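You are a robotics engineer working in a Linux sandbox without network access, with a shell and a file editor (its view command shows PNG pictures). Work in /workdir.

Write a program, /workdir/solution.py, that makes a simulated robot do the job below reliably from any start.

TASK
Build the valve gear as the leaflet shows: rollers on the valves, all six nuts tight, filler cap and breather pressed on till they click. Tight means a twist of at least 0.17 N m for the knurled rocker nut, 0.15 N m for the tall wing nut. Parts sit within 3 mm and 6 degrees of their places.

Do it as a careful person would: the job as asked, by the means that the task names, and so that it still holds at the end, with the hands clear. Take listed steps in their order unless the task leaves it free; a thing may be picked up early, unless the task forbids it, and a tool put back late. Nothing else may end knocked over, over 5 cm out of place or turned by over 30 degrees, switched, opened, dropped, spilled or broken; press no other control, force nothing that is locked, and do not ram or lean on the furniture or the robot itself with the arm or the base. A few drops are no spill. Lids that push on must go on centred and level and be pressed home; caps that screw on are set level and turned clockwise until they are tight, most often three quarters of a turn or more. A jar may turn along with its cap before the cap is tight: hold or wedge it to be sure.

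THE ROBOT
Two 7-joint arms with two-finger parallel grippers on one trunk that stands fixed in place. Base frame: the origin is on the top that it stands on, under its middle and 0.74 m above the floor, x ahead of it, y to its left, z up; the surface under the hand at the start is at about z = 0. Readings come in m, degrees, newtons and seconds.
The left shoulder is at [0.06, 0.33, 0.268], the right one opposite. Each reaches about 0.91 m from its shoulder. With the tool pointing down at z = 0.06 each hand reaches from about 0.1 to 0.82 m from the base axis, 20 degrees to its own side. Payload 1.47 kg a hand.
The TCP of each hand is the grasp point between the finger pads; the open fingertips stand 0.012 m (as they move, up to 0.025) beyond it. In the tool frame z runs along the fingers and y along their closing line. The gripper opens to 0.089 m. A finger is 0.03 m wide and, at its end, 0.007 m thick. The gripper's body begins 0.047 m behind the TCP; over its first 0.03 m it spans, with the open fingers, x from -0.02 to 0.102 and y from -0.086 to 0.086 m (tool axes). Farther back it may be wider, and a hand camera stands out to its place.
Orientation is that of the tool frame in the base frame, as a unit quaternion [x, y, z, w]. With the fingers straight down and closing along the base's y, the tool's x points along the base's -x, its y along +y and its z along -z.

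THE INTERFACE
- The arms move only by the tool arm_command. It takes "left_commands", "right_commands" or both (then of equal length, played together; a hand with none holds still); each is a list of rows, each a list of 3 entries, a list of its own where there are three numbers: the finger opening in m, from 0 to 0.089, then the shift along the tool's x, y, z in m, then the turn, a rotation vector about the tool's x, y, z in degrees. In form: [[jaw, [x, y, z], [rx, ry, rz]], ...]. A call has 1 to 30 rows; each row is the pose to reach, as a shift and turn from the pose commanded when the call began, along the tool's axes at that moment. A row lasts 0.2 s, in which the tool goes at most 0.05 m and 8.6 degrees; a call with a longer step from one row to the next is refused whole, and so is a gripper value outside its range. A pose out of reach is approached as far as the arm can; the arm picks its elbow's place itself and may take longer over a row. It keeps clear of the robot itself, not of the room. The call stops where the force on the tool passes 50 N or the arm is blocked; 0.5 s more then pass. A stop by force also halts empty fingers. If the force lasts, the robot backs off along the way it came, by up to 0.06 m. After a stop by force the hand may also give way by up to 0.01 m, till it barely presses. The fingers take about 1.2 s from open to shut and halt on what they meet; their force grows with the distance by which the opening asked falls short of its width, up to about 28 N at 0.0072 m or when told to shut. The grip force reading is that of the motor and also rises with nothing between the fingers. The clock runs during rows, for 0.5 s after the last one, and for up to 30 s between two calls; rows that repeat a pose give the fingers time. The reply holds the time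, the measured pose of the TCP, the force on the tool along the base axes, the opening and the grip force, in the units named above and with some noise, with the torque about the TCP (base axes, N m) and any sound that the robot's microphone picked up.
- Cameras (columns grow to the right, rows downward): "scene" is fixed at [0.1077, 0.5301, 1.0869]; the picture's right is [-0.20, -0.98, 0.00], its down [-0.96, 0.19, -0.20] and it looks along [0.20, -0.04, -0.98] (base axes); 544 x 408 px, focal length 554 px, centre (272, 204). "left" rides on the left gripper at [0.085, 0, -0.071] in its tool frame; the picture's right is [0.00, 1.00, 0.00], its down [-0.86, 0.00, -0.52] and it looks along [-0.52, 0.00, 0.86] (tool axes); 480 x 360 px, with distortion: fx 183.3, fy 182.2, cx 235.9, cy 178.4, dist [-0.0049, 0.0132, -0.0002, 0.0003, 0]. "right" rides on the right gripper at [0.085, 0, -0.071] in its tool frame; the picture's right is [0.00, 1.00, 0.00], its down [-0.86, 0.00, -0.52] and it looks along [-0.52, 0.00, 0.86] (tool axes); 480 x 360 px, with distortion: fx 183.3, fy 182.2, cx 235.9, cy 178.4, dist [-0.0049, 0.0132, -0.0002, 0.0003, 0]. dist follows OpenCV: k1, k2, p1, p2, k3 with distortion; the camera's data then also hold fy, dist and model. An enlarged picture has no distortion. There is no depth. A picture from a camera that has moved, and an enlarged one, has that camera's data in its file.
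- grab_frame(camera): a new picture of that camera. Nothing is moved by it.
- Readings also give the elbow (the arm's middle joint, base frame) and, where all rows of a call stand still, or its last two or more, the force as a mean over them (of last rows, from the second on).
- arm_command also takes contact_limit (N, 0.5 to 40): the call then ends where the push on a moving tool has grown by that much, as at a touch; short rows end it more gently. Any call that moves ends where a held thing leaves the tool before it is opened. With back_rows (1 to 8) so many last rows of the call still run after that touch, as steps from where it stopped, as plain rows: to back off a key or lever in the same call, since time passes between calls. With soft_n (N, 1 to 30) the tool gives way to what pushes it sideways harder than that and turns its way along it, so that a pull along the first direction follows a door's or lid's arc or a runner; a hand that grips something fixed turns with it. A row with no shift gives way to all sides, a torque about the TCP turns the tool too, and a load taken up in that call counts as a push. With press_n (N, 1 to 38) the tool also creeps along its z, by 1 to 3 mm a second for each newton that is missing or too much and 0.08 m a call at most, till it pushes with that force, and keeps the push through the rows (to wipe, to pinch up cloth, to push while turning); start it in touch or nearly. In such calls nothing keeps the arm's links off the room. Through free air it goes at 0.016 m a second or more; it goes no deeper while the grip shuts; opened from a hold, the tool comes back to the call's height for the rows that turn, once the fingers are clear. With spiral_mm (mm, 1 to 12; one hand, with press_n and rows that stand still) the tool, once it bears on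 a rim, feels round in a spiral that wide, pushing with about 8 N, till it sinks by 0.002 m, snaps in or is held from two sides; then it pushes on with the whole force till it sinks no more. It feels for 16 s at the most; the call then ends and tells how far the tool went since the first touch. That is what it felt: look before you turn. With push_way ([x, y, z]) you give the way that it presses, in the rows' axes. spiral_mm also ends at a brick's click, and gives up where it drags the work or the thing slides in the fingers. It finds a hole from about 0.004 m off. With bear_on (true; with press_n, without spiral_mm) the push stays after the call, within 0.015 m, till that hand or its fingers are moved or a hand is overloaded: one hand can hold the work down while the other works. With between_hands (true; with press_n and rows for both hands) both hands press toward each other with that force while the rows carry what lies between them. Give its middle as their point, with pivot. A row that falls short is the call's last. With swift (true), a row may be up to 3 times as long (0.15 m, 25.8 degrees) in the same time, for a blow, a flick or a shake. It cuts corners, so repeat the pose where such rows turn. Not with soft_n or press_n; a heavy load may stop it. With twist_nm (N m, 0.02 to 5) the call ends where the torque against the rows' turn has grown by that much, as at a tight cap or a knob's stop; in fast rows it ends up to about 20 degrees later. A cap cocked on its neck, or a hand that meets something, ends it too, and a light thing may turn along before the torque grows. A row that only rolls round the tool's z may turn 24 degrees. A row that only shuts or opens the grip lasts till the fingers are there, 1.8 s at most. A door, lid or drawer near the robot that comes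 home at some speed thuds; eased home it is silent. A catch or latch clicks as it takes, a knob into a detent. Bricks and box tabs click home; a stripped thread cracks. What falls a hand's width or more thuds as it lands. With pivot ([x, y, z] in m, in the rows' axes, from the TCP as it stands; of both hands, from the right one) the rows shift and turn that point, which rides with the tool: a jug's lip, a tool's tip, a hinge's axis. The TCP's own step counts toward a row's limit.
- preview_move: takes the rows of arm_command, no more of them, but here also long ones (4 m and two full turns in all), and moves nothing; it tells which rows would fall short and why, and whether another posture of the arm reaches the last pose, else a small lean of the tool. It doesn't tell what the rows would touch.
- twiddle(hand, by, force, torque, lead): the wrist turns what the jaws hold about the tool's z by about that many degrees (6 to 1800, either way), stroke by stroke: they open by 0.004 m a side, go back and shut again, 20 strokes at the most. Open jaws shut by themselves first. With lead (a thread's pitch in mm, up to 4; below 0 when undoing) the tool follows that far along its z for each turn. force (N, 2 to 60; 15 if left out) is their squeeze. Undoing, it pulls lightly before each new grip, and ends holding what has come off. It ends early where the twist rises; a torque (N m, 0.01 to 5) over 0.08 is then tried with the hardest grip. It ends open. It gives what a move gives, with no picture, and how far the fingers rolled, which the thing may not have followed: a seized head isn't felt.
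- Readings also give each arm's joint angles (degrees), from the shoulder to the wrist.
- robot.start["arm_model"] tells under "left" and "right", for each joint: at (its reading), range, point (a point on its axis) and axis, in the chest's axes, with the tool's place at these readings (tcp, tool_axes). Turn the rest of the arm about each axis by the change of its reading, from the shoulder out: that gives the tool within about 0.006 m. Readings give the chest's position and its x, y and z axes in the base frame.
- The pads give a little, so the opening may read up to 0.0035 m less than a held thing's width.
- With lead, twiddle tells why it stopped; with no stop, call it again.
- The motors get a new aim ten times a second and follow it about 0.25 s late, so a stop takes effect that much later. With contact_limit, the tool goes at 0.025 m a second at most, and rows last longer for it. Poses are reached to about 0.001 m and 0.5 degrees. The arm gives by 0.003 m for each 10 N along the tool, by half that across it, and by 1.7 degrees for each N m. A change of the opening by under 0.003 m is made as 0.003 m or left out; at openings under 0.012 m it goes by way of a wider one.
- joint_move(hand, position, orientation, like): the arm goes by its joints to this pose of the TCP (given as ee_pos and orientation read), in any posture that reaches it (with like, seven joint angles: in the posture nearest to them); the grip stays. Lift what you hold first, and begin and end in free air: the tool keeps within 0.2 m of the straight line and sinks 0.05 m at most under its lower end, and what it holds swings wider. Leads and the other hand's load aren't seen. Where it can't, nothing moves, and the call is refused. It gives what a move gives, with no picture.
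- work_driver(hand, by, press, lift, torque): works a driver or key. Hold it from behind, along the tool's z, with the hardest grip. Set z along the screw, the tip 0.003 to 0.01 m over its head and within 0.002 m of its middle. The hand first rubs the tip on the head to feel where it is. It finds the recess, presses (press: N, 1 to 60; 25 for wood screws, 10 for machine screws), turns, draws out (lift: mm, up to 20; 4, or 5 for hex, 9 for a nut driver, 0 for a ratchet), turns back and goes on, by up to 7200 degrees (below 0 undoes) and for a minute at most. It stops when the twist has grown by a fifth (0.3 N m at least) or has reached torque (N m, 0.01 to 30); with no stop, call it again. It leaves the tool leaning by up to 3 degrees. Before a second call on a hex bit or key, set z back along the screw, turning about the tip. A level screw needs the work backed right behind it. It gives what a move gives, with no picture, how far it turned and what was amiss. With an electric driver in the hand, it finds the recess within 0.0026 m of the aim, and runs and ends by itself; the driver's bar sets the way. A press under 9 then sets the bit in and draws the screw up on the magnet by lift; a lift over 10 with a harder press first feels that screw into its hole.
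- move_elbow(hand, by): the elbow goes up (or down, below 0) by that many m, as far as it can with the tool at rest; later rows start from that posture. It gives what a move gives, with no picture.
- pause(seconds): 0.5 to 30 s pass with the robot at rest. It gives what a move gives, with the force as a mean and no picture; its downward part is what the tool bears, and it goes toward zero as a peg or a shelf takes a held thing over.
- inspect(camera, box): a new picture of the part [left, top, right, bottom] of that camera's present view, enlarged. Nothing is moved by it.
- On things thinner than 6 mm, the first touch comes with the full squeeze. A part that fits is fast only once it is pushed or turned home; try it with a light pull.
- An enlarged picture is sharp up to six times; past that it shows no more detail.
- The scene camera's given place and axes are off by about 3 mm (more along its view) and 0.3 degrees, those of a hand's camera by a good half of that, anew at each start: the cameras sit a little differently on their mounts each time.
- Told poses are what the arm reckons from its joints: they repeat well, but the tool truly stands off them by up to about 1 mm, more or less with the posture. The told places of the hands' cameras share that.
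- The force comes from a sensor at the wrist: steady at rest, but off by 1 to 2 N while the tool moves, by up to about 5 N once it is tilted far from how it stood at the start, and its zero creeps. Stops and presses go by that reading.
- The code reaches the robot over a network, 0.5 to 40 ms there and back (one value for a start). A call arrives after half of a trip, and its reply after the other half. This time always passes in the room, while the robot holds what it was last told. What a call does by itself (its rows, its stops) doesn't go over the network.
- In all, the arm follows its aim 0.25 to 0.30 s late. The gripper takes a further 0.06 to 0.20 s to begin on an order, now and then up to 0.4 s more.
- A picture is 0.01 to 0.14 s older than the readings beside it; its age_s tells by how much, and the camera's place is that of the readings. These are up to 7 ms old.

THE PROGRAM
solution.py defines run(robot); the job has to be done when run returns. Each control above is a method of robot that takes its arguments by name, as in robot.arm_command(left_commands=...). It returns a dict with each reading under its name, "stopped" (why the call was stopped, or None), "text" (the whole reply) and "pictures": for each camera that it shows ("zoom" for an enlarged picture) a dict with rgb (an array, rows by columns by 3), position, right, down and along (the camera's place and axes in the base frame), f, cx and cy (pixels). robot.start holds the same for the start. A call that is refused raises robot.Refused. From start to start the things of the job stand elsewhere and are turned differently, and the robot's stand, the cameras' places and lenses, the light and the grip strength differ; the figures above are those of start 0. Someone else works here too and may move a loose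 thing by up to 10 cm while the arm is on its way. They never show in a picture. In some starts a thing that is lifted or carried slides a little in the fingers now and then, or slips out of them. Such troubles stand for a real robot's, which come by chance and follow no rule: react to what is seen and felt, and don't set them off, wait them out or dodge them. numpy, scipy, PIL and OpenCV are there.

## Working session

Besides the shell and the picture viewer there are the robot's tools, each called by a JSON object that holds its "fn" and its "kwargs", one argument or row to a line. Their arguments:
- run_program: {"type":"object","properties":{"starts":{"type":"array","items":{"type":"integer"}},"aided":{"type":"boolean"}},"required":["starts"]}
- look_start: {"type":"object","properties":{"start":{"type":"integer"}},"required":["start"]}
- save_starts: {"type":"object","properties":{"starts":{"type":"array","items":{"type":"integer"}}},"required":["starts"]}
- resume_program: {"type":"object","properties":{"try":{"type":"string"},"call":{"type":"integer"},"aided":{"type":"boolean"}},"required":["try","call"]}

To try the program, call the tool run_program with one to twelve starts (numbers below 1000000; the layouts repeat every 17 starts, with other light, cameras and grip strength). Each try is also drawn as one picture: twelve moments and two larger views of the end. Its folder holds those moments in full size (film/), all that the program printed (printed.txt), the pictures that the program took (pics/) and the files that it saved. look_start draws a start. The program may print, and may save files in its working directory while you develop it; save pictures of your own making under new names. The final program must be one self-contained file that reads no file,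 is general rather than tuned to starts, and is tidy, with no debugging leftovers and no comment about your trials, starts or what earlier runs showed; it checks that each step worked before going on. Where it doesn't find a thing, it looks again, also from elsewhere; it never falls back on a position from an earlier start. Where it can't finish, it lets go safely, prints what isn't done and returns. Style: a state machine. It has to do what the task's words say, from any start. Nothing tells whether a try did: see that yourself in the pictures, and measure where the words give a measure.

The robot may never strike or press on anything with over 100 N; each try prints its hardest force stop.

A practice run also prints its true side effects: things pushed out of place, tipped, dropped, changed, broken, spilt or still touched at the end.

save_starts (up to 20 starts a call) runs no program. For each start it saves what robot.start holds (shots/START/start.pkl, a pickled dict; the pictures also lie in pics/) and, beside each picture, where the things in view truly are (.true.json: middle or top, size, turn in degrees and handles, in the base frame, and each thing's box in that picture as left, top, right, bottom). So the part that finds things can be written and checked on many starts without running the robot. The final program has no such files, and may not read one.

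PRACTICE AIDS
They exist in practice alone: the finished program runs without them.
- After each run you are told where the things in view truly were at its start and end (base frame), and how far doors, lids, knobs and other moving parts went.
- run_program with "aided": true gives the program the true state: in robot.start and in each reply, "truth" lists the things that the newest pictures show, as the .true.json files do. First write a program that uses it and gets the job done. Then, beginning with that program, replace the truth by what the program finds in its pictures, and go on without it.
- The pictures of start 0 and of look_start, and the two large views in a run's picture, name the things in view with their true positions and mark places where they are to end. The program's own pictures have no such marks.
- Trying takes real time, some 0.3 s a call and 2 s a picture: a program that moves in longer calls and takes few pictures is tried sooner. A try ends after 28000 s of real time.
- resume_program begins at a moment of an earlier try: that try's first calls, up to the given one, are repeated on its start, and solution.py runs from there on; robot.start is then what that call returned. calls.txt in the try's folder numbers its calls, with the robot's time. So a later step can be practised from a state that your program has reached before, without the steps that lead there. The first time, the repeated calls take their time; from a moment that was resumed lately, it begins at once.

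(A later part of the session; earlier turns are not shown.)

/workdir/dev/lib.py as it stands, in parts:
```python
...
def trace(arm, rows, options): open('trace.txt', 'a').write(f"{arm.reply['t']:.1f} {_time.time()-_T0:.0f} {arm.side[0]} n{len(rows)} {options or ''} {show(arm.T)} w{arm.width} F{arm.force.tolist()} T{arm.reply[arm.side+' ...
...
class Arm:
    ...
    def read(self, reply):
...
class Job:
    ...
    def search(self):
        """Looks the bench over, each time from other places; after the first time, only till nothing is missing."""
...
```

```bash
cd /workdir; awk '$1>=1928 && $1<=1971' runs/037_start134/trace.txt | cut -c1-520; cat dev/src/55_moves.py
```

```text
1929.6 1670 l n10 {'contact_limit': 12} (254.5,325.1,142.6) yaw -1.3 tilt 0.3v w0.008 F[-0.2, 0.0, -1.2] T[0.03, -0.03, -0.03] q[-62, -29, 47, 151, -154, -53, 144] 
1930.5 1671 l n2  (254.7,325.6,168.1) yaw -1.3 tilt 0.3v w0.008 F[-0.4, -0.3, -1.7] T[0.07, -0.04, -0.01] q[-61, -32, 44, 149, -155, -58, 143] 
1932.9 1675 l n1  (253.9,325.7,200.7) yaw -1.3 tilt 0.2v w0.008 F[-0.5, 0.2, -1.4] T[0.01, -0.07, -0.02] q[-60, -35, 41, 146, -156, -65, 143] 
1935.1 1677 l n0 joint_move [ -38.  -31.    4.  112. -163.  -64.  148.] (352.9,428.2,439.0) yaw 1.4 tilt 38.1v w0.008 F[-0.5, -0.1, -1.3] T[0.04, -0.09, -0.03] q[-41, -32, 6, 112, -161, -64, 146] 
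1936.8 1679 l n0 joint_move [ -11.    1.  -39.  109. -172.  -63.  154.] (319.0,581.8,264.7) yaw 27.1 tilt 10.1v w0.008 F[-0.3, -0.1, -1.1] T[0.04, -0.04, -0.02] q[-15, 1, -35, 109, -172, -63, 154] 
1938.5 1680 l n0 joint_move [  -6.    8.  -47.  111. -173.  -63.  155.] (289.9,587.8,219.1) yaw 30.0 tilt 0.0v w0.008 F[-0.6, 0.2, -1.1] T[0.0, -0.09, -0.01] q[-6, 8, -46, 112, -173, -63, 155] 
1939.5 1681 l n2  (290.7,589.1,218.7) yaw 30.0 tilt 0.0v w0.008 F[-0.4, 0.1, -1.1] T[0.01, -0.05, -0.01] q[-6, 8, -46, 111, -173, -63, 154] 
1940.5 1682 l n2  (290.7,589.1,218.8) yaw 30.0 tilt 0.0v w0.008 F[-0.4, -0.1, -1.2] T[0.03, -0.06, -0.01] q[-6, 8, -46, 111, -173, -63, 154] 
1944.1 1686 l n15 {'contact_limit': 4} (290.2,588.5,170.7) yaw 30.0 tilt 0.0v w0.008 F[-0.6, 0.1, -0.1] T[0.02, -0.09, -0.01] q[-8, 12, -46, 116, -170, -56, 151] 
1945.4 1688 l n2  (290.8,589.6,170.7) yaw 30.0 tilt 0.0v w0.008 F[-0.5, -0.1, -0.7] T[-0.01, -0.04, -0.01] q[-8, 12, -46, 116, -169, -56, 150] 
1946.7 1689 l n14 {'contact_limit': 6} (290.7,589.6,170.6) yaw 30.0 tilt 0.1v w0.008 F[-0.2, 0.0, 0.1] T[-0.05, -0.02, -0.01] q[-8, 12, -46, 116, -169, -56, 150] stopped in row 4 (left hand): the force on the tool changed by as much as was asked; the commanded pose now lies on the row's line, as far along as the tool got
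1954.9 1698 l n5 {'press_n': 6, 'push_way': [0.0005178767453346103, -0.0019315402934101684, 0.9999980004758868], 'spiral_mm': 3} (288.4,586.4,153.3) yaw 30.0 tilt 1.0v w0.008 F[-0.2, -0.3, 0.0] T[-0.01, 0.0, -0.02] q[-8, 14, -46, 118, -168, -54, 149] the left tool went since the first touch: [-0.0023, -0.0033, -0.0172] | stopped in row 5 (left hand): it sank and bears again, or is held from two sides; the commanded pose is now the measured one
1957.3 1701 l n9 {'twist_nm': 0.1} (287.3,589.4,153.3) yaw -149.7 tilt 1.3v w0.0088 F[-2.7, 4.8, 1.0] T[0.4, 0.08, 0.0] q[-29, 11, -21, 117, -177, -53, -22] 
1959.1 1703 l n2  (287.4,589.2,153.3) yaw -149.7 tilt 1.2v w0.0204 F[-0.6, -0.1, -0.9] T[0.04, -0.07, -0.02] q[-29, 11, -22, 117, -176, -53, -22] 
1960.0 1704 l n2  (288.6,586.1,172.6) yaw -149.6 tilt 0.8v w0.0204 F[-0.5, -0.1, -1.0] T[0.03, -0.07, -0.01] q[-29, 9, -22, 116, -176, -56, -22] 
1962.4 1706 l n9  (288.9,586.2,173.1) yaw 29.5 tilt 1.0v w0.0204 F[-0.6, -0.2, -0.7] T[0.04, -0.09, -0.02] q[0, 14, -55, 116, -167, -57, 148] 
1963.4 1706 l n2  (288.0,587.0,153.3) yaw 30.2 tilt 0.9v w0.0204 F[-0.6, -0.2, -0.6] T[0.06, -0.08, -0.01] q[1, 17, -58, 118, -163, -55, 144] 
1964.8 1707 l n2  (288.3,586.7,153.1) yaw 30.2 tilt 1.4v w0.0 F[-0.7, 0.0, -0.5] T[0.02, -0.1, -0.01] q[1, 18, -58, 118, -163, -55, 144] 
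1966.1 1708 l n2  (288.3,586.7,153.0) yaw 30.2 tilt 1.4v w0.02 F[-0.6, 0.1, -0.6] T[0.02, -0.08, -0.01] q[1, 18, -58, 118, -163, -55, 144] 
1967.1 1708 l n2  (288.3,586.7,153.0) yaw 30.2 tilt 1.4v w0.02 F[-0.6, 0.0, -0.7] T[0.02, -0.08, -0.01] q[1, 18, -58, 118, -163, -55, 144] 
1970.1 1710 l n12 {'contact_limit': 8} (288.6,587.2,202.5) yaw 30.3 tilt 1.3v w0.02 F[-0.6, 0.2, -0.7] T[-0.01, -0.07, -0.02] q[16, 21, -78, 114, -158, -64, 138] 


# ---------------------------------------------------------------- moving and looking

def between(start, end, fraction):
    turned = spin(fraction * spin_of(end @ inverse(start)))
    return pose(start[:3, 3] + fraction * (end[:3, 3] - start[:3, 3]), turned @ start[:3, :3])


def line(start, end, step=0.04, degrees=7.5):
    """Tool poses from start to end, a row apart, with a gentle start and stop."""
    count = int(np.ceil(max(span(end[:3, 3], start[:3, 3]) / step, span(spin_of(end @ inverse(start))) / degrees, 1)))
    return [between(start, end, f) for f in (np.append(np.arange(count) + 0.5, count) / count if count > 1 else [1.0])]


def raised(T, height):
    return shift(z=max(0.0, height - T[2, 3])) @ T


def swung(a, b):
    """The least rotation that takes direction a to direction b."""
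    axis = np.cross(a, b)
    return pose(axes=spin(unit(axis if span(axis) > 1e-9 else np.cross(a, (0.3, 0.5, 0.8))) * angle(a, b)))


def stops_on(poses, at):
    """Where to stop next on a way through poses, the best first: as far on as the way is fairly straight."""
    gone = np.cumsum([0] + [span(a[:3, 3], b[:3, 3]) for a, b in zip(poses, poses[1:])])
    return sorted(range(len(poses) - 1, at, -2), key=lambda i: abs(gone[i] - gone[at] - 0.3))


class Arm:
    """One arm with its gripper and camera."""

    def __init__(self, robot, side, bench):
        self.robot, self.side, self.bench = robot, side, bench
        self.chain, self.mount = Chain(robot.start, side), pose()
        self.lens = robot.start["pictures"][side]
        self.load = self.hold = self.held_width = None  # the part in the fingers, its pose in the tool frame, its width
        self.sounds = ""
        self.read(robot.start)
        self.aim, self.opening = self.T, min(self.width, WIDEST)  # what was last commanded

    def read(self, reply):
        side = self.side
        self.T = pose(reply[side + "_ee_pos"], Rotation.from_quat(reply[side + "_orientation"]).as_matrix())
        self.q = np.array(reply[side + "_joint angles"])
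        self.width, self.force = reply[side + "_width"], np.array(reply[side + "_wrist_force"])
        self.reply, self.torque = reply, np.array(reply[side + "_torque"])
        self.sounds += str(reply.get("heard") or "")
        if self.load:
            self.load.T = self.T @ self.hold

    def call(self, control, aim=None, **arguments):
        """Calls a control that moves the arm, and keeps track of the commanded pose, which rows start from."""
        try:
            self.read(getattr(self.robot, control)(**arguments))
        except self.robot.Refused as refusal:
            raise Trouble(f"{control} was refused: {refusal}") from refusal
        followed = aim is not None and not self.reply["stopped"] and self.off(aim) < 0.003
        self.aim = between(aim, self.T, 0.25) if followed else self.T
        return self.reply

    def rows(self, rows, **options):
        """Plays rows of (opening, shift, turn) given in the tool's present axes."""
        opening, step, turned = rows[-1]
        commands = [[float(jaw), [float(v) for v in a], [float(v) for v in b]] for jaw, a, b in rows]
        self.call("arm_command", self.aim @ pose(step, spin(turned)), **{self.side + "_commands": commands}, **options)
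        self.opening = opening
        trace(self, rows, options)  #DBG
        return self.reply

    def follow(self, poses, opening=None, **options):
        opening = self.opening if opening is None else opening
        while True:
            count = 1
            while count < min(30, len(poses)) and span(spin_of(inverse(self.aim) @ poses[count])) < 165:
                count += 1
            steps, poses = [inverse(self.aim) @ T for T in poses[:count]], poses[count:]
            reply = self.rows([(opening, step[:3, 3], spin_of(step)) for step in steps], **options)
            if reply["stopped"] or not poses or self.off(poses[0]) > 0.06:
                return reply
            poses = line(self.aim, poses[0]) + poses[1:]

    def off(self, T):
        """How far the tool is from T, a degree counting as 2 mm."""
        return max(span(self.T[:3, 3], T[:3, 3]), 2 * MM * span(spin_of(inverse(self.T) @ T)))

    def arrive(self, T):
        if self.reply["stopped"] or self.off(T) > 0.02:
            raise Trouble(f"the arm fell short by {self.off(T):.3f} m: {self.reply['stopped']}")

    def go(self, T, opening=None, step=0.04):
        self.follow(line(self.aim, T, step) + [T], opening)
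        self.arrive(T)

    def feel(self, T, limit, step=0.002):
        """Goes slowly towards T and tells whether a touch stopped it."""
        return bool(self.follow(line(self.aim, T, step, 2) + [T], contact_limit=limit)["stopped"])

    def reaches(self, T, opening):
        """Whether the robot itself finds a posture for T that keeps clear of its own body."""
        step = inverse(self.aim) @ T
        row = [opening, step[:3, 3].tolist(), spin_of(step).tolist()]
        text = self.robot.preview_move(**{self.side + "_commands": [row]})["text"]
        if "short by" in text: say('  preview', show(T), text[:400].replace('\n', ' | '))  #DBG
        return "short by" not in text or ("another posture" in text and "no clear" not in text)

    def jaw(self, opening):
        return self.rows([(opening, (0, 0, 0), (0, 0, 0))] * 2)

    def push(self, force, turns=(0,) * 5, **options):
        """Presses straight down, standing still or turning about the vertical."""
        down = -self.T[2, :3]
        return self.rows([(self.opening, (0, 0, 0), a * down) for a in turns], press_n=force, push_way=down.tolist(),
                         **options)

    def body(self, opening=None):
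        """The gripper and its load in the tool frame."""
        solids = gripper(round(max(self.width, opening or 0) / MM))
        return solids + self.load.shape.solids.at(self.hold) if self.load else solids

    def is_clear(self, poses, body, obstacles):
        """Whether the hand keeps off all things on this way; over its two ends it may pass closer."""
        ends = [(T[:2, 3], min(obstacles.gap(body.at(T)) - MM, 0.005)) for T in (poses[0], poses[-1])]
        return all(obstacles.gap(body.at(T)) >= min([0.015] + [gap + 0.15 * span(T[:2, 3], at) for at, gap in ends])
                   for T in poses[1:-1])

    def strain_along(self, poses):
        """The worst strain on the way if the joints follow these poses by least steps, and the last posture."""
        way = [self.q]
        for T in poses:
            q, reached = self.chain.solve(T, way[-1][None], 6)
            if not reached[0]:
                return np.inf, self.q
            way.append(q[0])
        return self.chain.strain(np.array(way[1:])).max(), way[-1]

    @property
    def bend(self):
        """The sign of the wrist's bend if that is to be kept, else 0: flipping over would swing a load wide."""
        return np.sign(self.q[5]) if self.load else 0

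    def unwind(self):
        """Rolls the wrist back from the end of its range, where screwing may have left it."""
        if abs(self.q[6]) > 168:
            self.feel(self.aim @ turn(Z, 18 * np.sign(self.q[6])), 8)

    def travel(self, T, then=(), opening=None, bend=0):
        """Goes through free air to T, in a posture from which the poses in then can be reached as well."""
        self.unwind()
        body, obstacles, bend = self.body(opening), self.bench.obstacles(self.load), bend or self.bend
        (posture,), (strain,) = self.chain.postures([[T, *then]], self.q, bend)
        if strain > HARD:
            raise Trouble("no posture reaches there")
        allowed, start, awkward = max(strain, self.chain.strain(self.q[None])[0]) + 0.5, self.aim, []
        for height in (0, 0.1, 0.16, 0.22):
            corners = [start, raised(start, height), raised(T, height), T]
            legs = [(a, b) for a, b in zip(corners, corners[1:]) if not np.allclose(a, b)]
            way = [start] + [step for a, b in legs for step in line(a, b)]
            if len(way) < 26 and self.is_clear([start] + [s for a, b in legs for s in line(a, b, 0.015)], body, obstacles):
                worst, q = self.strain_along(way + [s for a, b in zip((T, *then), then) for s in line(a, b)])
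                is_bent_right = q[5] * posture[5] > 0 or not bend and q[5] > 0
                if worst <= allowed and self.chain.strain(q[None])[0] <= strain + 0.5 and is_bent_right:
                    if self.follow(way[1:] + [T], opening)["stopped"] or self.off(T) < 0.02:
                        return self.arrive(T)
                    awkward = []
                    break
                if worst < HARD:
                    awkward.append(way)
        if not self.swing(T, then, opening, bend, body, obstacles):
            if not awkward:
                raise Trouble("no clear way leads there")
            self.follow(awkward[0][1:] + [T], opening)
            self.arrive(T)

    def swing(self, T, then, opening, bend, body, obstacles):
        """Travels by the joints, well above the work, where straight moves would wind the arm up; false if it cannot."""
        ways = []
        for height, back in itertools.product((0.2, 0.27, 0.36), (0.0, 0.06, 0.11)):
            begin, end = (raised(P @ shift(z=-back * (P[2, 3] < height)), height) for P in (self.aim, T))
            rise, first = self.strain_along(line(self.aim, begin))
            (last,), (strain,) = self.chain.postures([[end, T, *then]], first, bend)
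            cost = max(rise, strain) + self.chain.strain(last[None])[0] + 0.2 * len(ways) + 4 * (last[5] * bend < 0)
            if cost == np.inf:
                continue
            for legs in itertools.islice(self.chain.ways(first, last), 8):
                poses = list(self.chain.frames(np.vstack(legs))[0])
                if self.is_clear(line(self.aim, begin) + poses + line(end, T), body, obstacles):
                    ways.append((cost, begin, legs))
                    break
            if ways and ways[-1][0] < 2:
                break
        if not ways:
            return False
        _, begin, legs = min(ways, key=lambda way: way[0])
        say('  swing', show(self.T), np.round(self.q), '->', show(T), np.round(legs[-1][-1]), len(legs))  #DBG
        if self.off(begin) > 0.01:
            self.follow(line(self.aim, begin))
        for joints in legs:
            self.follow_joints(joints)
        self.go(T, opening)
        return True

    def follow_joints(self, joints):
        """Goes through a row of postures, with stops that keep the tool to their way; by rows where that is refused."""
        poses, at = self.chain.frames(joints)[0], 0
        while at < len(joints) - 1:
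            stop = next((i for i in stops_on(poses, at)[:5] if self.joint_move(poses[i], joints[i])), None)
            if stop is None:
                stop = min(at + 3, len(joints) - 1)
                self.go(poses[stop])
            at = stop

    def joint_move(self, T, posture):
        """Goes by the joints to T; false if the robot refuses."""
        try:
            self.call("joint_move", hand=self.side, position=T[:3, 3].tolist(), like=posture.tolist(),
                      orientation=Rotation.from_matrix(T[:3, :3]).as_quat().tolist())
        except Trouble as trouble:
            open('trace.txt', 'a').write(f'refused {np.round(posture)} {show(T)} {trouble}\n')  #DBG
            return False
        trace(self, [], f'joint_move {np.round(posture)}')  #DBG
        self.arrive(T)
        return True

    def picture(self, points=None, margin=0.0):
        """A picture from where the camera is, enlarged to hold the points with a margin round them."""
        if points is None:
            reply = self.robot.grab_frame(camera=self.side)
        else:
            whole = Picture(self.lens, self.T, self.width, self.mount)
            whole.T = self.T @ CAMERA
            pixels = np.clip(whole.project(points), 0, whole.size)
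            half = (pixels.max(0) - pixels.min(0)) / 2 + margin * whole.scale(np.mean(points, 0))
            half = np.array([4, 3]) * int(np.clip(np.ceil(max(half / (4, 3))), 10, whole.size[1] // 6))
            middle = np.clip(np.round((pixels.max(0) + pixels.min(0)) / 2), half, whole.size - half)
            box = [int(v) for v in (*(middle - half), *(middle + half))]
            reply = self.robot.inspect(camera=self.side, box=box)
        data = reply["pictures"][self.side if points is None else "zoom"]
        picture = Picture(data, self.T, self.width, self.mount)
        note_picture(self, picture, reply)  #DBG
        return picture

    def look(self, points, distance, margin, unlike=(), yaw=None, opening=None, at=None):
        """Takes the camera to where it sees the points from above, but unlike from some earlier eyes; takes a picture."""
        middle, solids = points.mean(0), self.bench.solids(at)
        sights = [-Z] + [spin(Z * a) @ spin(Y * lean) @ -Z for lean in (18, 36) for a in range(0, 360, 45)]
        views = []
        for sight in sights:
            eye = middle - distance * sight
            cost = abs(angle(sight, -Z) - 18 * isinstance(at, Part)) / 50 + 4 * solids.hide(points, eye).mean() + sum(
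                2.5 * max(0.0, 1 - angle(sight, middle - earlier) / 33) for earlier in unlike)
            for heading in (yaw_of(self.T) if yaw is None else yaw) + np.arange(0, 360, 45):
                R = swung(-Z, sight) @ tool_down(heading, 12)
                T = pose(eye - carry(R, CAMERA[:3, 3])) @ R
                turned = span(spin_of(T @ inverse(self.T))) if yaw is None else 2 * abs(wrap(heading - yaw))
                views.append((cost + turned / 200 + angle(T[:3, 2], -Z) / 100, T))
        views = sorted(views, key=lambda view: view[0])[:70]
        postures, strains = self.chain.postures([[T] for _, T in views], self.q)
        body, obstacles, tries = self.body(opening), self.bench.obstacles(self.load), 0
        for i in np.argsort([cost for cost, _ in views] + 0.7 * strains + effort(self.q, postures)):
            if strains[i] < 2.5 and tries < 4 and obstacles.gap(body.at(views[i][1])) > 0.018:
                try:
                    self.travel(views[i][1], opening=opening)
                    return self.picture(points, margin)
                except Trouble as trouble:
                    say('view failed', trouble)  #DBG
                    tries += 1
        raise Trouble("the camera cannot be brought there")
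```

```bash
cd /workdir; ls runs | cut -c1-3 | uniq -c | tail -14; cat > /tmp/s.py <<'E'
import glob,re
rows=[]
for d in sorted(glob.glob('/workdir/runs/0[23]*_start*')):
    try: L=open(d+'/log.txt').read().split('\n')
    except: continue
    if int(d.split('/')[-1][:3])<25: continue
    st=None
    for i,l in enumerate(L):
        m=re.match(r'\d+ cpu\d+ (\w+) \d+ ?(.*)',l)
        if m: st=(m[1],m[2]); 
        if st==('FIT','wing nut'):
            if l.startswith('  hold'):
                f=re.findall(r'm(-?\d+) e([\d.]+) t([\d.]+)> (\[.*?\]) (\[.*?\])',l)
                print(d.split('/')[-1],l.split()[1],*[f'm{a} e{b} {p} {s}' for a,b,c,p,s in f],end=' | ')
            elif l.startswith('  lowered') or l.startswith('  spiral') or l.startswith('  turns'): print(' '.join(l.split()[:3]),end=' ')
        if m and m[1]=='FASTEN' and m[2]=='wing nut': print()
E
python3 /tmp/s.py | sed 's/  */ /g' | cut -c1-210 | head -150
```

```text
     12 024
     12 025
      8 026
      1 027
      2 028
      6 029
      8 030
      8 031
      8 032
      8 033
      8 034
      8 035
      8 036
      8 037
025_start68 623 m88 e0.46 [-0.4 0.2 0.1] [-0.1 -0.2 0.1] m89 e0.46 [-1.7 0.3 2.1] [-0.2 -0.1 0.9] | lowered 0 to 
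025_start68 737 m52 e0.39 [ 0.3 -0.3 -0.1] [ 0.2 0.1 -0.1] m57 e0.36 [ -5.4 0.2 -11. ] [ 0. 10.8 -2. ] | lowered 0 to 
025_start69 815 m90 e0.48 [0.8 0.3 0.3] [-0.1 0. 0.2] m107 e0.55 [-0.9 0.2 3.5] [-0.1 -0.2 0.9] | lowered 0 to 
025_start69 913 m74 e0.48 [ 0. -0.2 -0.1] [ 0. -0. 0.3] m77 e0.55 [ 1.2 -0.1 -2.1] [-0.9 0.8 4.4] | lowered 0 to 
025_start72 1273 m112 e0.56 [-0.3 -0. 0.1] [ 0.1 -0.1 -0.1] m109 e0.55 [ 0.9 0. -2.5] [-0.1 -0.4 -0.3] | lowered 0 to 
025_start76 772 m114 e0.60 [-0.2 0.2 0. ] [-0.1 -0.2 0.1] m105 e0.57 [ 1.5 0.3 -3.2] [-0.2 0.3 0.2] | lowered 0 to 
025_start76 871 m118 e0.53 [0.3 0.1 0.1] [-0.2 -0.1 -0. ] m121 e0.56 [ 1. 0.3 -1.5] [-0.4 -0.7 0.3] | lowered 0 to spiral_mm to 6.2 
025_start77 1036 m79 e0.53 [0.4 0.7 0.2] [-0. -0.1 -0.2] m78 e0.54 [0.3 0.5 1.1] [ 0.6 0.9 -3.2] | lowered 0 to 
025_start78 1617 m94 e0.54 [-0. 0.2 0.1] [-0.2 -0.2 0.1] m92 e0.55 [-0.1 0.3 -0.2] [-0.4 -0.5 1. ] | lowered 0 to 
025_start78 1711 m67 e0.44 [-0.9 -0.2 0. ] [ 0.1 -0.1 0.2] m72 e0.47 [-0.6 -0.1 -1. ] [ 0. 5.6 -0.1] | lowered 0 to spiral_mm to 11.4 
026_start85 559 m84 e0.46 [-0.6 0.5 -0.1] [-0.1 -0.1 -0.2] m88 e0.39 [ -6.7 -0. -11.2] [0.1 3.5 1.7] | lowered 0 to 
026_start85 667 m80 e0.55 [-0. -0.1 -0.3] [-0. 0.1 0.1] m82 e0.57 [ 0.5 -0.1 -0.7] [-0. 0.6 0. ] | lowered 0 to 
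026_start86 1046 m115 e0.61 [ 0.7 -0.1 0.2] [ 0.2 -0.1 0.3] m114 e0.60 [ 0.7 -0.1 0.2] [ 0.2 -0.1 0.5] | lowered 0 to 
026_start86 1158 m120 e0.56 [-0.5 0.3 -0.1] [-0.1 -0.1 -0. ] m120 e0.56 [-1.6 0.3 2.1] [-0.2 0.3 0.4] | lowered 0 to 
026_start87 712 m83 e0.51 [-0.3 -0. 0.2] [ 0.1 -0.1 -0.2] m80 e0.51 [-2.1 -0.1 3.6] [ 0.3 0.4 -1.2] | lowered 0 to 
026_start87 823 m98 e0.46 [0. 0.5 0.1] [-0.2 -0. -0.1] m107 e0.48 [-4.3 0.7 9.1] [-0.6 1.6 0.4] | lowered 0 to 
026_start88 589 m95 e0.50 [-0.2 -0.1 0.1] [ 0.2 -0. -0.1] m97 e0.50 [-0.9 0.1 1.6] [ 0.1 0.7 -0.1] | lowered 0 to 
026_start88 696 m77 e0.53 [-0.2 -0.3 -0.3] [0.1 0.1 0.1] m69 e0.50 [-0.8 -0.5 1.5] [ 0.5 1. -0.9] | lowered 0 to 
026_start89 824 m82 e0.46 [-0.2 0.5 0.1] [-0.2 -0.1 -0.1] m83 e0.47 [-0.3 0.7 0.1] [-0.3 -0.2 -0.2] | lowered 0 to 
026_start89 940 m97 e0.49 [-0.1 0.4 -0. ] [-0.1 -0.1 0. ] m104 e0.39 [ -3.8 1.3 -14.7] [-0.9 9.9 0.6] | lowered 0 to 
026_start90 606 m95 e0.53 [0.2 0.1 0.2] [ 0.1 -0. -0.2] m100 e0.54 [-2.8 0.2 6.7] [0.1 1.2 0.3] | lowered 0 to 
026_start90 713 m81 e0.46 [-0.2 0.3 0.2] [ 0. -0. 0.1] m87 e0.48 [-1.5 0.6 2.9] [-0.2 1. 0.4] | lowered 0 to spiral_mm to 6.0 
026_start91 606 m97 e0.57 [0. 0.4 0.2] [-0.1 -0.1 -0.1] m108 e0.57 [-2.2 0.4 4.8] [ 0. 0.6 -0.4] | lowered 0 to 
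026_start91 717 m107 e0.53 [-0.2 -0.1 -0.1] [-0.1 -0.1 -0. ] m109 e0.54 [-0.2 -0.1 0.1] [-0.1 0.6 0. ] | lowered 0 to 
026_start92 594 m104 e0.57 [-0. 0.3 0.2] [-0. -0.2 -0.1] m96 e0.54 [ 0.5 0.3 -0.5] [-0.1 0.6 -0.1] | lowered 0 to 
026_start92 702 m107 e0.57 [ 0. 0.5 -0.1] [-0.1 0. -0.3] m96 e0.53 [ 1.8 0.7 -3.3] [-0.4 0.3 0.7] | lowered 0 to 
030_start100 605 m113 e0.59 [-0.1 0.4 0.1] [-0.3 -0.1 0. ] m118 e0.52 [ -4.4 0.3 -13.5] [ 0.1 9.1 -0.2] | lowered to 6.6 
030_start100 725 m87 e0.61 [-0.1 -0. -0.3] [-0. 0.2 0.2] m84 e0.60 [-0.7 -0. 1.8] [0.1 1.1 0.3] | lowered to 7.5 
030_start93 734 m97 e0.52 [-0.2 0.4 0.1] [-0.1 -0.1 -0.2] m102 e0.53 [-1.7 0.4 3. ] [-0.1 0.1 -0.3] | lowered to 7.1 
030_start93 842 m79 e0.49 [-0.1 0.3 0.1] [-0.1 -0.1 0. ] m81 e0.37 [ -4. 0.2 -13.1] [-0.1 11. 2.2] | lowered to 15.0 spiral_mm to 5.1 
030_start94 591 m91 e0.56 [ 0.4 0.5 -0.2] [-0.1 0. -0. ] m96 e0.59 [ 1.4 0.6 -1.3] [-0.2 0.9 -0.2] | lowered to 7.5 
030_start94 710 m97 e0.59 [ 1. 0.6 -0. ] [-0.4 0.1 -0.1] m92 e0.57 [ 4.1 0.8 -5.5] [-0.7 0.1 0.4] | lowered to 6.9 
030_start95 673 m102 e0.59 [-0.3 0.5 -0. ] [-0.2 -0.1 -0. ] m101 e0.58 [-1.7 0.5 3. ] [-0.2 0.4 0.4] | lowered to 6.3 
030_start95 802 m88 e0.55 [0.1 0.4 0.1] [-0.1 -0. 0. ] m85 e0.53 [-1.1 0.4 2.9] [-0.1 0.7 -0. ] | lowered to 5.7 
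030_start96 741 m122 e0.62 [-0.2 0.2 0. ] [-0.1 -0.1 -0.2] m112 e0.59 [-0.1 0.1 0.2] [ 0.1 0.8 -0.9] | lowered to 7.0 
030_start96 855 m115 e0.58 [-0.1 -0.4 0.1] [ 0.2 -0.2 -0.5] m117 e0.58 [-2.9 -0.5 5.6] [0.4 0.7 0.6] | lowered to 6.7 
030_start98 602 m98 e0.54 [-0.2 0.3 0.1] [-0. -0.2 -0.1] m102 e0.43 [ -5.6 1. -11.6] [-0.5 9.5 2.4] | lowered to 6.4 
030_start99 579 m97 e0.51 [-0.2 0.3 0. ] [-0.1 -0.1 -0.2] m98 e0.51 [ 0.3 0.3 -0.8] [-0.1 0.5 -0.1] | lowered to 6.6 
030_start99 688 m91 e0.57 [ 0.1 -0.4 -0.2] [0.2 0.1 0.1] m82 e0.55 [-1.1 -0.5 2.6] [0.4 0.9 1.1] | lowered to 7.6 
031_start101 867 m121 e0.58 [-0.3 0.3 0.2] [ 0. -0.2 0.1] m124 e0.59 [-1. 0.3 1.1] [ 0.1 -0.3 0. ] | lowered to 7.6 
031_start101 976 m110 e0.54 [-0.4 -0.1 0.2] [ 0.1 -0.2 0. ] m112 e0.55 [-1.4 -0.2 1.3] [ 0.2 -0.4 -0.1] | lowered to 7.9 
031_start102 577 m104 e0.55 [ 0.1 -0.2 -0. ] [ 0.1 -0.1 -0.2] m105 e0.55 [ 0.1 -0.2 -0.1] [ 0.2 0. -0.4] | lowered to 6.7 
031_start102 687 m88 e0.58 [ 0.2 -0.1 -0.1] [0.1 0. 0. ] m88 e0.57 [-0.9 -0.2 3.1] [0.2 1.5 0.1] | lowered to 7.4 
031_start103 682 m105 e0.57 [-0.3 0.1 0. ] [-0. -0.1 -0.1] m106 e0.57 [-0.4 0.1 1.3] [-0. 1.6 0.1] | lowered to 6.5 
031_start103 795 m113 e0.53 [-0. 0.2 0.2] [ 0. -0.1 -0.1] m120 e0.46 [ -4. 0.1 -13.8] [0.3 9.8 1.3] | lowered to 6.7 
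031_start104 650 m91 e0.51 [-0.2 0.1 0.2] [ 0.1 -0.2 -0. ] m94 e0.52 [-1. 0.1 1.4] [ 0.1 -0.2 0. ] | lowered to 6.8 
031_start104 764 m113 e0.57 [-0.2 -0.5 0.1] [ 0. -0.2 -0. ] m116 e0.57 [-0.6 -0.6 1.3] [ 0. 1. -0.2] | lowered to 6.2 
031_start105 808 m108 e0.57 [ 1.1 -0. 0.3] [ 0. -0.1 -0. ] m111 e0.57 [ 0.8 -0.1 2.2] [0.2 1.3 0.2] | lowered to 8.2 
031_start105 917 m96 e0.57 [ 0.3 -0.2 -0.1] [ 0. 0.1 -0.2] m97 e0.58 [-0.5 -0.2 2.6] [ 0. 1.4 -0.7] | lowered to 6.8 
031_start108 720 m97 e0.57 [0. 0.4 0.1] [-0. -0.1 -0. ] m92 e0.55 [ 0.5 0.4 -0.7] [-0.1 0.5 -0. ] | lowered to 6.5 
031_start108 825 m87 e0.51 [-0.6 0.4 0.1] [ 0. -0.2 -0.3] m86 e0.51 [-2.4 0.7 3.1] [-0.2 0.1 -0.6] | lowered to 7.1 
033_start109 792 m122 e0.59 [-0.6 0. 0.1] [ 0.1 -0.1 0.2] m110 e0.54 [ 1.4 0. -3.4] [-0. 0.5 0.5] | lowered to 6.2 
033_start109 896 m112 e0.55 [-0.8 0. -0.1] [-0.1 -0.1 0.3] m115 e0.56 [-3.2 -0.1 4.5] [-0.1 0.2 0.6] | lowered to 6.6 
033_start110 699 m98 e0.53 [-0.4 -0.1 -0. ] [ 0.1 -0.1 -0.2] m81 e0.51 [ 1.7 0.1 -4.1] [-0.3 0.3 0.3] | lowered to 6.9 
033_start110 805 m131 e0.60 [-0.2 -0.2 0.1] [-0. -0.1 0.3] m126 e0.57 [-0.8 -0.2 1.6] [-0.1 0.9 0.8] | lowered to 6.7 
033_start111 617 m91 e0.54 [-0.6 -0. -0.2] [-0.1 -0. 0.1] m88 e0.51 [-1.9 0.1 2.6] [-0.1 0.6 -0.2] | lowered to 7.0 
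033_start111 735 m95 e0.45 [-0.5 0.3 0.1] [-0.2 -0. -0.1] m108 e0.49 [-4.9 0.8 8.6] [-0.6 1.5 0.8] | lowered to 6.4 
033_start112 614 m105 e0.57 [-0.2 0.2 0.1] [-0.1 -0.1 -0. ] m97 e0.53 [ 0.8 0.3 -0.9] [-0.3 1.1 0. ] | lowered to 6.4 
033_start112 720 m93 e0.56 [-0.2 -0.4 -0.2] [-0. 0.1 -0.1] m97 e0.58 [ 0. -0.4 -0.2] [-0. 0.5 -0.1] | lowered to 7.2 
033_start113 830 m65 e0.51 [-0.3 0. 0.1] [-0.1 -0.1 0.3] m61 e0.48 [ 0.7 0. -1.1] [-0.2 1.2 0.4] | lowered to 6.7 
033_start113 943 m58 e0.41 [-0. 0.1 0. ] [-0.1 -0.1 -0. ] m59 e0.42 [-0.2 0.3 0.1] [-0.3 -0.2 1.5] | lowered to 14.6 
033_start114 589 m102 e0.55 [-0.5 -0.1 0.1] [ 0.2 -0.2 -0.2] m101 e0.54 [-1.8 -0.2 2.4] [ 0.3 -0.1 -0.4] | lowered to 8.4 
033_start114 699 m99 e0.50 [ 0.2 -0.2 -0. ] [ 0.1 -0.1 0.1] m96 e0.49 [ 0.8 -0.3 -0.5] [ 0.1 0.9 -0.2] | lowered to 15.1 spiral_mm to 5.7 
033_start115 727 m98 e0.53 [-0.6 0.2 0. ] [ 0. -0.1 -0.2] m92 e0.46 [ -4.7 -0. -15. ] [0.2 2.9 1.9] | lowered to 6.1 
033_start115 839 m90 e0.51 [-0.1 -0.5 -0.3] [0.2 0.2 0.1] m95 e0.53 [-0.7 -0.5 2.3] [0.3 1.6 0. ] | lowered to 6.3 
033_start116 617 m92 e0.55 [-0.2 -0.1 0.1] [-0.1 -0.1 0.1] m102 e0.54 [-3.5 -0.2 7.2] [0.1 1.5 0.5] | lowered to 6.3 
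033_start116 726 m98 e0.46 [ 0.2 -0.4 -0. ] [0.3 0. 0. ] m98 e0.49 [ 4.1 -0.5 -8.3] [ 0.2 -1. 0.5] | lowered to 8.6 
037_start129 627 m92 e0.52 [-0.4 0.4 0.1] [-0.1 -0.1 -0. ] m88 e0.51 [-0.6 0.6 0.9] [-0.3 1.1 0.1] | lowered to 6.9 
037_start129 737 m96 e0.61 [-0.6 -0.2 -0.3] [-0.1 0. 0.2] m99 e0.57 [-1.5 -0.2 2.3] [0.1 1.1 0.3] | lowered to 6.8 
037_start130 850 m65 e0.58 [0.6 0.5 0. ] [-0.2 -0. -0.1] m61 e0.54 [0.6 0.6 1.6] [-0.1 2.2 -0.5] | lowered to 6.5 
037_start130 964 m113 e0.54 [-0. 0.8 0.2] [-0.4 -0.1 0.2] m108 e0.52 [-0.7 1.2 2.5] [-0.8 1.9 2.7] | lowered to 6.5 
037_start132 606 m76 e0.50 [0.5 0.5 0.2] [-0.3 -0.1 -0.2] m79 e0.50 [-0. 0.9 2. ] [-0.7 1.7 -0.2] | lowered to 7.3 
037_start132 717 m81 e0.51 [-0.7 -0.7 -0.5] [-0. 0.1 0.2] m87 e0.58 [-0.1 -0.5 -1.4] [-0.7 0.5 3. ] | lowered to 8.1 
037_start134 678 m100 e0.55 [-0.1 0.4 0. ] [-0.2 -0.1 0. ] m110 e0.46 [-8.3 0.1 -6.7] [0. 5.6 0.5] | lowered to 7.1 
037_start134 796 m61 e0.37 [-0.7 0.2 0.1] [ 0.2 -0.1 0.1] m93 e0.51 [-6. 0.5 1.6] [-0. -4.6 -0.4] | lowered to 21.7 spiral_mm to 4.4 
037_start135 677 m94 e0.57 [-0.1 0. 0. ] [ 0.1 -0.1 -0.1] m94 e0.56 [-0.9 0. 1.4] [ 0.2 -0.1 -0.4] | lowered to 7.3 
037_start135 786 m106 e0.51 [-0.2 0.2 0. ] [-0.1 -0. -0.1] m103 e0.49 [-6.6 -0.2 13.8] [0.2 2.6 2.4] | lowered to 15.0 spiral_mm to 6.4 
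037_start137 652 m88 e0.49 [0. 0.3 0.1] [ 0. -0.2 0.1] m79 e0.44 [-4.6 0.1 9.8] [-0. 1.4 2.7] | lowered to 16.7 spiral_mm to 7.6 
037_start137 765 m89 e0.46 [ 0.3 -0.1 0.2] [-0. -0.1 -0.1] m89 e0.48 [ 1.3 0. -1.6] [-0.2 0.4 -0.5] | lowered to 9.9 
037_start138 661 m107 e0.58 [0. 0.3 0. ] [-0. -0.1 -0.1] m108 e0.58 [-0.6 0.3 1. ] [-0. -0.1 -0.2] | lowered to 7.7 
037_start138 775 m124 e0.63 [ 0.3 -0.2 0.2] [ 0.1 -0.1 0. ] m130 e0.64 [-0.2 -0.3 1.8] [ 0.1 1.2 -0.2] | lowered to 5.7 
037_start140 822 m100 e0.54 [-0.3 0.4 0. ] [-0.1 -0.1 -0.2] m99 e0.52 [-2.3 0.4 3.6] [-0.1 0.3 0.1] | lowered to 6.3 
037_start140 937 m78 e0.54 [-0.5 0.3 -0.2] [-0.1 0. 0.2] m72 e0.53 [-0.8 0.5 0.7] [-0.7 1. 2.8] | lowered to 5.9 
```

```bash
cd /workdir; grep -A12 "lowered to 14.6" runs/033_start113/log.txt | cut -c1-200 | head -30; cat > /tmp/s.py <<'E'
import glob,re
import numpy as np
for d in sorted(glob.glob('/workdir/runs/0[23]*_start*')):
    try: L=open(d+'/log.txt').read().split('\n'); Tr=open(d+'/trace.txt').read().split('\n')
    except: continue
    if int(d.split('/')[-1][:3])<22: continue
    S=[(int(m[1]),m[2],m[3]) for l in L if (m:=re.match(r'(\d+) cpu\d+ (\w+) \d+ ?(.*)',l))]
    for l in Tr:
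        if 'spiral_mm' in l and 'since the first touch' in l:
            t=float(l.split()[0]); st=[s for s in S if s[0]<=t-0.5][-1]
            v=np.array(eval(re.search(r'first touch: (\[.*?\])',l)[1]))*1e3
            print(st[2],d.split('/')[-1],t,round(float(np.hypot(*v[:2])),1),round(v[2],1),l.split('|')[-1][27:80])
E
python3 /tmp/s.py | sort | cut -c1-170
```

```text
  lowered to 14.6 [-0.9 -1.4 -1.2] [0.03, 0.01, 0.0] stopped in row 7 (left hand): the force 
2237 cpu173 FASTEN 3 wing nut
  stroke (240.9,438.5,165.1) yaw -120.1 tilt 0.5v 15.3 [-1.4 -2.   1. ] [-0.05  0.03  0.  ] 
  stroke (239.8,437.6,163.9) yaw -119.7 tilt 1.0v 14.2 [-7.  -5.3  3. ] [0.13 0.04 0.02] 
  stroke (239.8,437.4,162.8) yaw -119.3 tilt 0.8v 13.0 [-7.5 -5.1  2.1] [ 0.15  0.05 -0.01] 
  stroke (239.7,437.3,162.4) yaw -119.1 tilt 0.4v 12.6 [-8.8 -7.1  3.7] [0.13 0.04 0.03] 
  stroke (239.3,437.3,162.1) yaw -118.5 tilt 0.6v 12.3 [-9.8 -6.6  3.8] [0.14 0.07 0.02] 
  stroke (239.6,437.1,161.0) yaw -117.7 tilt 0.6v 11.2 [-10.4  -9.5   4.8] [0.04 0.12 0.03] 
  stroke (239.6,437.2,161.1) yaw -117.3 tilt 0.6v 11.3 [-8.6 -6.7  3.5] [0.   0.13 0.02] 
  stroke (239.4,437.3,160.6) yaw -116.8 tilt 0.6v 10.8 [-9.1 -6.5  3.2] [0.17 0.05 0.02] 
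  stroke (239.6,437.0,159.2) yaw -116.2 tilt 0.6v 9.4 [-8.6 -6.5  1.5] [ 0.2  -0.01  0.02] 
  stroke (239.5,436.9,159.5) yaw -115.7 tilt 0.6v 9.7 [-9.2 -6.9  4.3] [0.16 0.06 0.03] 
  stroke (239.6,436.8,158.5) yaw -115.3 tilt 0.8v 8.7 [-7.9 -9.7  3.4] [-0.03  0.14  0.02] 
breather 024_start52 2527.1 1.6 -8.1 d): it sank and bears again, or is held from two side
breather 024_start62 1808.7 0.8 -7.9 d): it sank and bears again, or is held from two side
breather 024_start65 1948.9 1.3 -7.7 d): it sank and bears again, or is held from two side
breather 026_start86 2642.2 0.7 -7.7 d): it sank and bears again, or is held from two side
breather 026_start92 1911.4 0.5 -7.9 d): it sank and bears again, or is held from two side
breather 031_start102 1880.8 0.4 -7.7 d): it sank and bears again, or is held from two side
breather 033_start109 2141.8 0.6 -7.7 d): it sank and bears again, or is held from two side
breather 033_start111 1960.9 0.8 -7.7 d): it sank and bears again, or is held from two side
breather 033_start112 1885.5 1.7 -8.4 d): it sank and bears again, or is held from two side
breather 033_start113 2436.6 1.2 -8.2 d): it sank and bears again, or is held from two side
breather 037_start130 2194.7 0.4 -7.6 d): it sank and bears again, or is held from two side
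breather 037_start132 1963.2 0.7 -7.8 d): it sank and bears again, or is held from two side
breather 037_start140 2365.1 0.4 -7.7 d): it sank and bears again, or is held from two side
cover 022_start44 1458.3 7.7 -7.7 d): it sank and bears again, or is held from two side
cover 022_start44 1469.0 6.0 -6.8 d): it sank and bears again, or is held from two side
cover 022_start44 1478.5 5.9 -6.4 d): it sank and bears again, or is held from two side
cover 022_start44 1488.7 6.0 -6.5 d): it sank and bears again, or is held from two side
cover 022_start44 1507.0 6.9 -7.3 d): it sank and bears again, or is held from two side
cover 022_start44 1516.4 4.9 -5.3 d): it sank and bears again, or is held from two side
cover 022_start44 1525.9 5.5 -6.1 d): it sank and bears again, or is held from two side
cover 022_start44 1536.6 6.3 -6.8 d): it sank and bears again, or is held from two side
cover 022_start44 1555.6 5.7 -6.4 d): it sank and bears again, or is held from two side
cover 022_start44 1578.4 2.2 -1.0 : 8, 'push_way': [0.01130011288114885, -0.00287751945
cover 022_start44 1601.1 2.3 -1.1 : 8, 'push_way': [0.015143399766331517, -0.0017119670
cover 022_start44 1624.2 3.1 -1.0 : 8, 'push_way': [0.004989315748127509, -0.0026625675
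cover 025_start69 2060.1 7.5 -11.2 d): it sank and bears again, or is held from two side
cover 025_start78 3579.8 1.3 -22.2 d): it sank and bears again, or is held from two side
cover 026_start86 1959.0 1.1 -4.0 
cover 026_start86 1986.1 2.7 -0.9 
cover 026_start86 2021.4 2.4 -1.0 
cover 026_start86 2048.4 3.0 -1.1 
cover 026_start86 2117.5 5.7 -7.1 d): it sank and bears again, or is held from two side
cover 026_start86 2140.0 10.7 -9.6 d): it sank and bears again, or is held from two side
cover 026_start86 2167.6 9.7 -9.9 d): it sank and bears again, or is held from two side
cover 026_start86 2188.4 2.8 -20.3 d): it sank and bears again, or is held from two side
cover 026_start89 1803.5 3.8 1.0 d): it sank and bears again, or is held from two side
filler cap 033_start115 2132.8 1.5 -5.3 d): it sank and bears again, or is held from two side
knurled nut 025_start77 1347.0 0.2 -0.5 d): it sank and bears again, or is held from two side
knurled nut 026_start87 792.0 1.2 -3.4 d): it sank and bears again, or is held from two side
knurled nut 026_start92 1277.5 0.9 -4.3 d): it sank and bears again, or is held from two side
knurled nut 030_start94 785.4 0.7 0.0 d): it sank and bears again, or is held from two side
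knurled nut 030_start96 741.5 1.1 -0.1 d): it sank and bears again, or is held from two side
knurled nut 033_start110 615.8 0.1 -0.2 d): it sank and bears again, or is held from two side
knurled nut 033_start112 602.8 0.7 -3.5 d): it sank and bears again, or is held from two side
knurled nut 037_start130 801.4 0.9 1.4 6, 'push_way': [0.0037018138888055144, -0.00251123050
pushrod 024_start52 170.8 1.9 -0.3 d): it sank and bears again, or is held from two side
pushrod 024_start55 399.4 0.5 -0.1 d): it sank and bears again, or is held from two side
pushrod 024_start62 168.0 1.5 -0.1 d): it sank and bears again, or is held from two side
pushrod 024_start62 204.1 0.9 -14.9 d): it sank and bears again, or is held from two side
pushrod 024_start64 255.5 1.7 -0.8 d): it sank and bears again, or is held from two side
pushrod 025_start70 352.5 1.8 -0.6 st at 50 N
pushrod 025_start72 283.7 3.3 -16.2 d): it sank and bears again, or is held from two side
pushrod 025_start72 295.9 3.4 -15.4 d): it sank and bears again, or is held from two side
pushrod 025_start72 314.9 2.7 -13.5 d): it sank and bears again, or is held from two side
pushrod 025_start72 326.1 2.7 -13.9 d): it sank and bears again, or is held from two side
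pushrod 025_start76 167.2 1.4 -10.1 d): it sank and bears again, or is held from two side
pushrod 031_start107 180.2 2.4 -2.2 6, 'push_way': [0.008007735744720426, 0.0019679350581
pushrod 031_start107 202.3 2.0 -2.2 6, 'push_way': [0.010017569244522488, 0.0059697433010
pushrod 031_start107 245.0 19.1 -47.9 6, 'push_way': [0.007993792161403807, -0.002023947377
pushrod 031_start107 336.9 2.5 -2.6 6, 'push_way': [-0.0019997980203999397, -0.0199979802
pushrod 031_start107 359.0 2.0 -1.8 6, 'push_way': [-0.00217960331219718, -0.017976728235
pushrod 031_start107 389.8 1.6 -2.5 6, 'push_way': [-2.3999400014999625e-05, -0.007999800
pushrod 031_start107 412.8 1.2 -1.9 6, 'push_way': [0.0019718935177500414, -0.01400324382
pushrod 031_start107 563.4 1.0 -1.9 6, 'push_way': [-0.8335522649669702, 0.01770194817473
pushrod 037_start129 278.9 1.2 -1.5 6, 'push_way': [-0.003991916169760436, 0.008003831919
rocker 022_start36 490.5 1.2 0.1 d): it sank and bears again, or is held from two side
rocker 022_start37 501.1 0.3 -11.5 d): it sank and bears again, or is held from two side
rocker 022_start39 413.1 2.4 -22.9 d): it sank and bears again, or is held from two side
rocker 022_start39 501.3 0.8 -0.3 8, 'push_way': [0.575758333541724, -0.000360099027232
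rocker 025_start68 472.1 1.2 0.2 d): it sank and bears again, or is held from two side
rocker 026_start92 473.9 1.1 0.0 d): it sank and bears again, or is held from two side
rocker 031_start101 483.2 3.1 -22.9 d): it sank and bears again, or is held from two side
rocker 032_start89 1615.0 1.1 0.0 d): it sank and bears again, or is held from two side
rocker 033_start111 449.5 1.1 -1.5 d): it sank and bears again, or is held from two side
rocker 033_start111 552.0 1.5 -0.2 d): it sank and bears again, or is held from two side
rocker 033_start112 561.9 2.3 -0.4 6, 'push_way': [0.20680008392698349, -0.0029374444233
rocker 037_start129 431.9 1.0 0.0 d): it sank and bears again, or is held from two side
rocker 037_start130 428.8 1.0 0.1 d): it sank and bears again, or is held from two side
rocker 037_start132 544.7 1.0 0.0 d): it sank and bears again, or is held from two side
wing nut 025_start76 2226.1 0.3 -0.1 st at 50 N
wing nut 025_start78 3972.5 1.9 -11.0 d): it sank and bears again, or is held from two side
wing nut 026_start90 1727.2 0.4 -9.1 d): it sank and bears again, or is held from two side
wing nut 030_start93 1879.2 1.0 -9.0 d): it sank and bears again, or is held from two side
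wing nut 033_start114 1691.2 0.3 -0.2 : 6, 'push_way': [0.0007923850991581908, 0.0059488911
wing nut 037_start134 1954.9 4.0 -17.2 d): it sank and bears again, or is held from two side
wing nut 037_start135 1797.5 0.0 0.0 d): it sank and bears again, or is held from two side
wing nut 037_start137 1643.8 0.9 -9.0 d): it sank and bears again, or is held from two side
```

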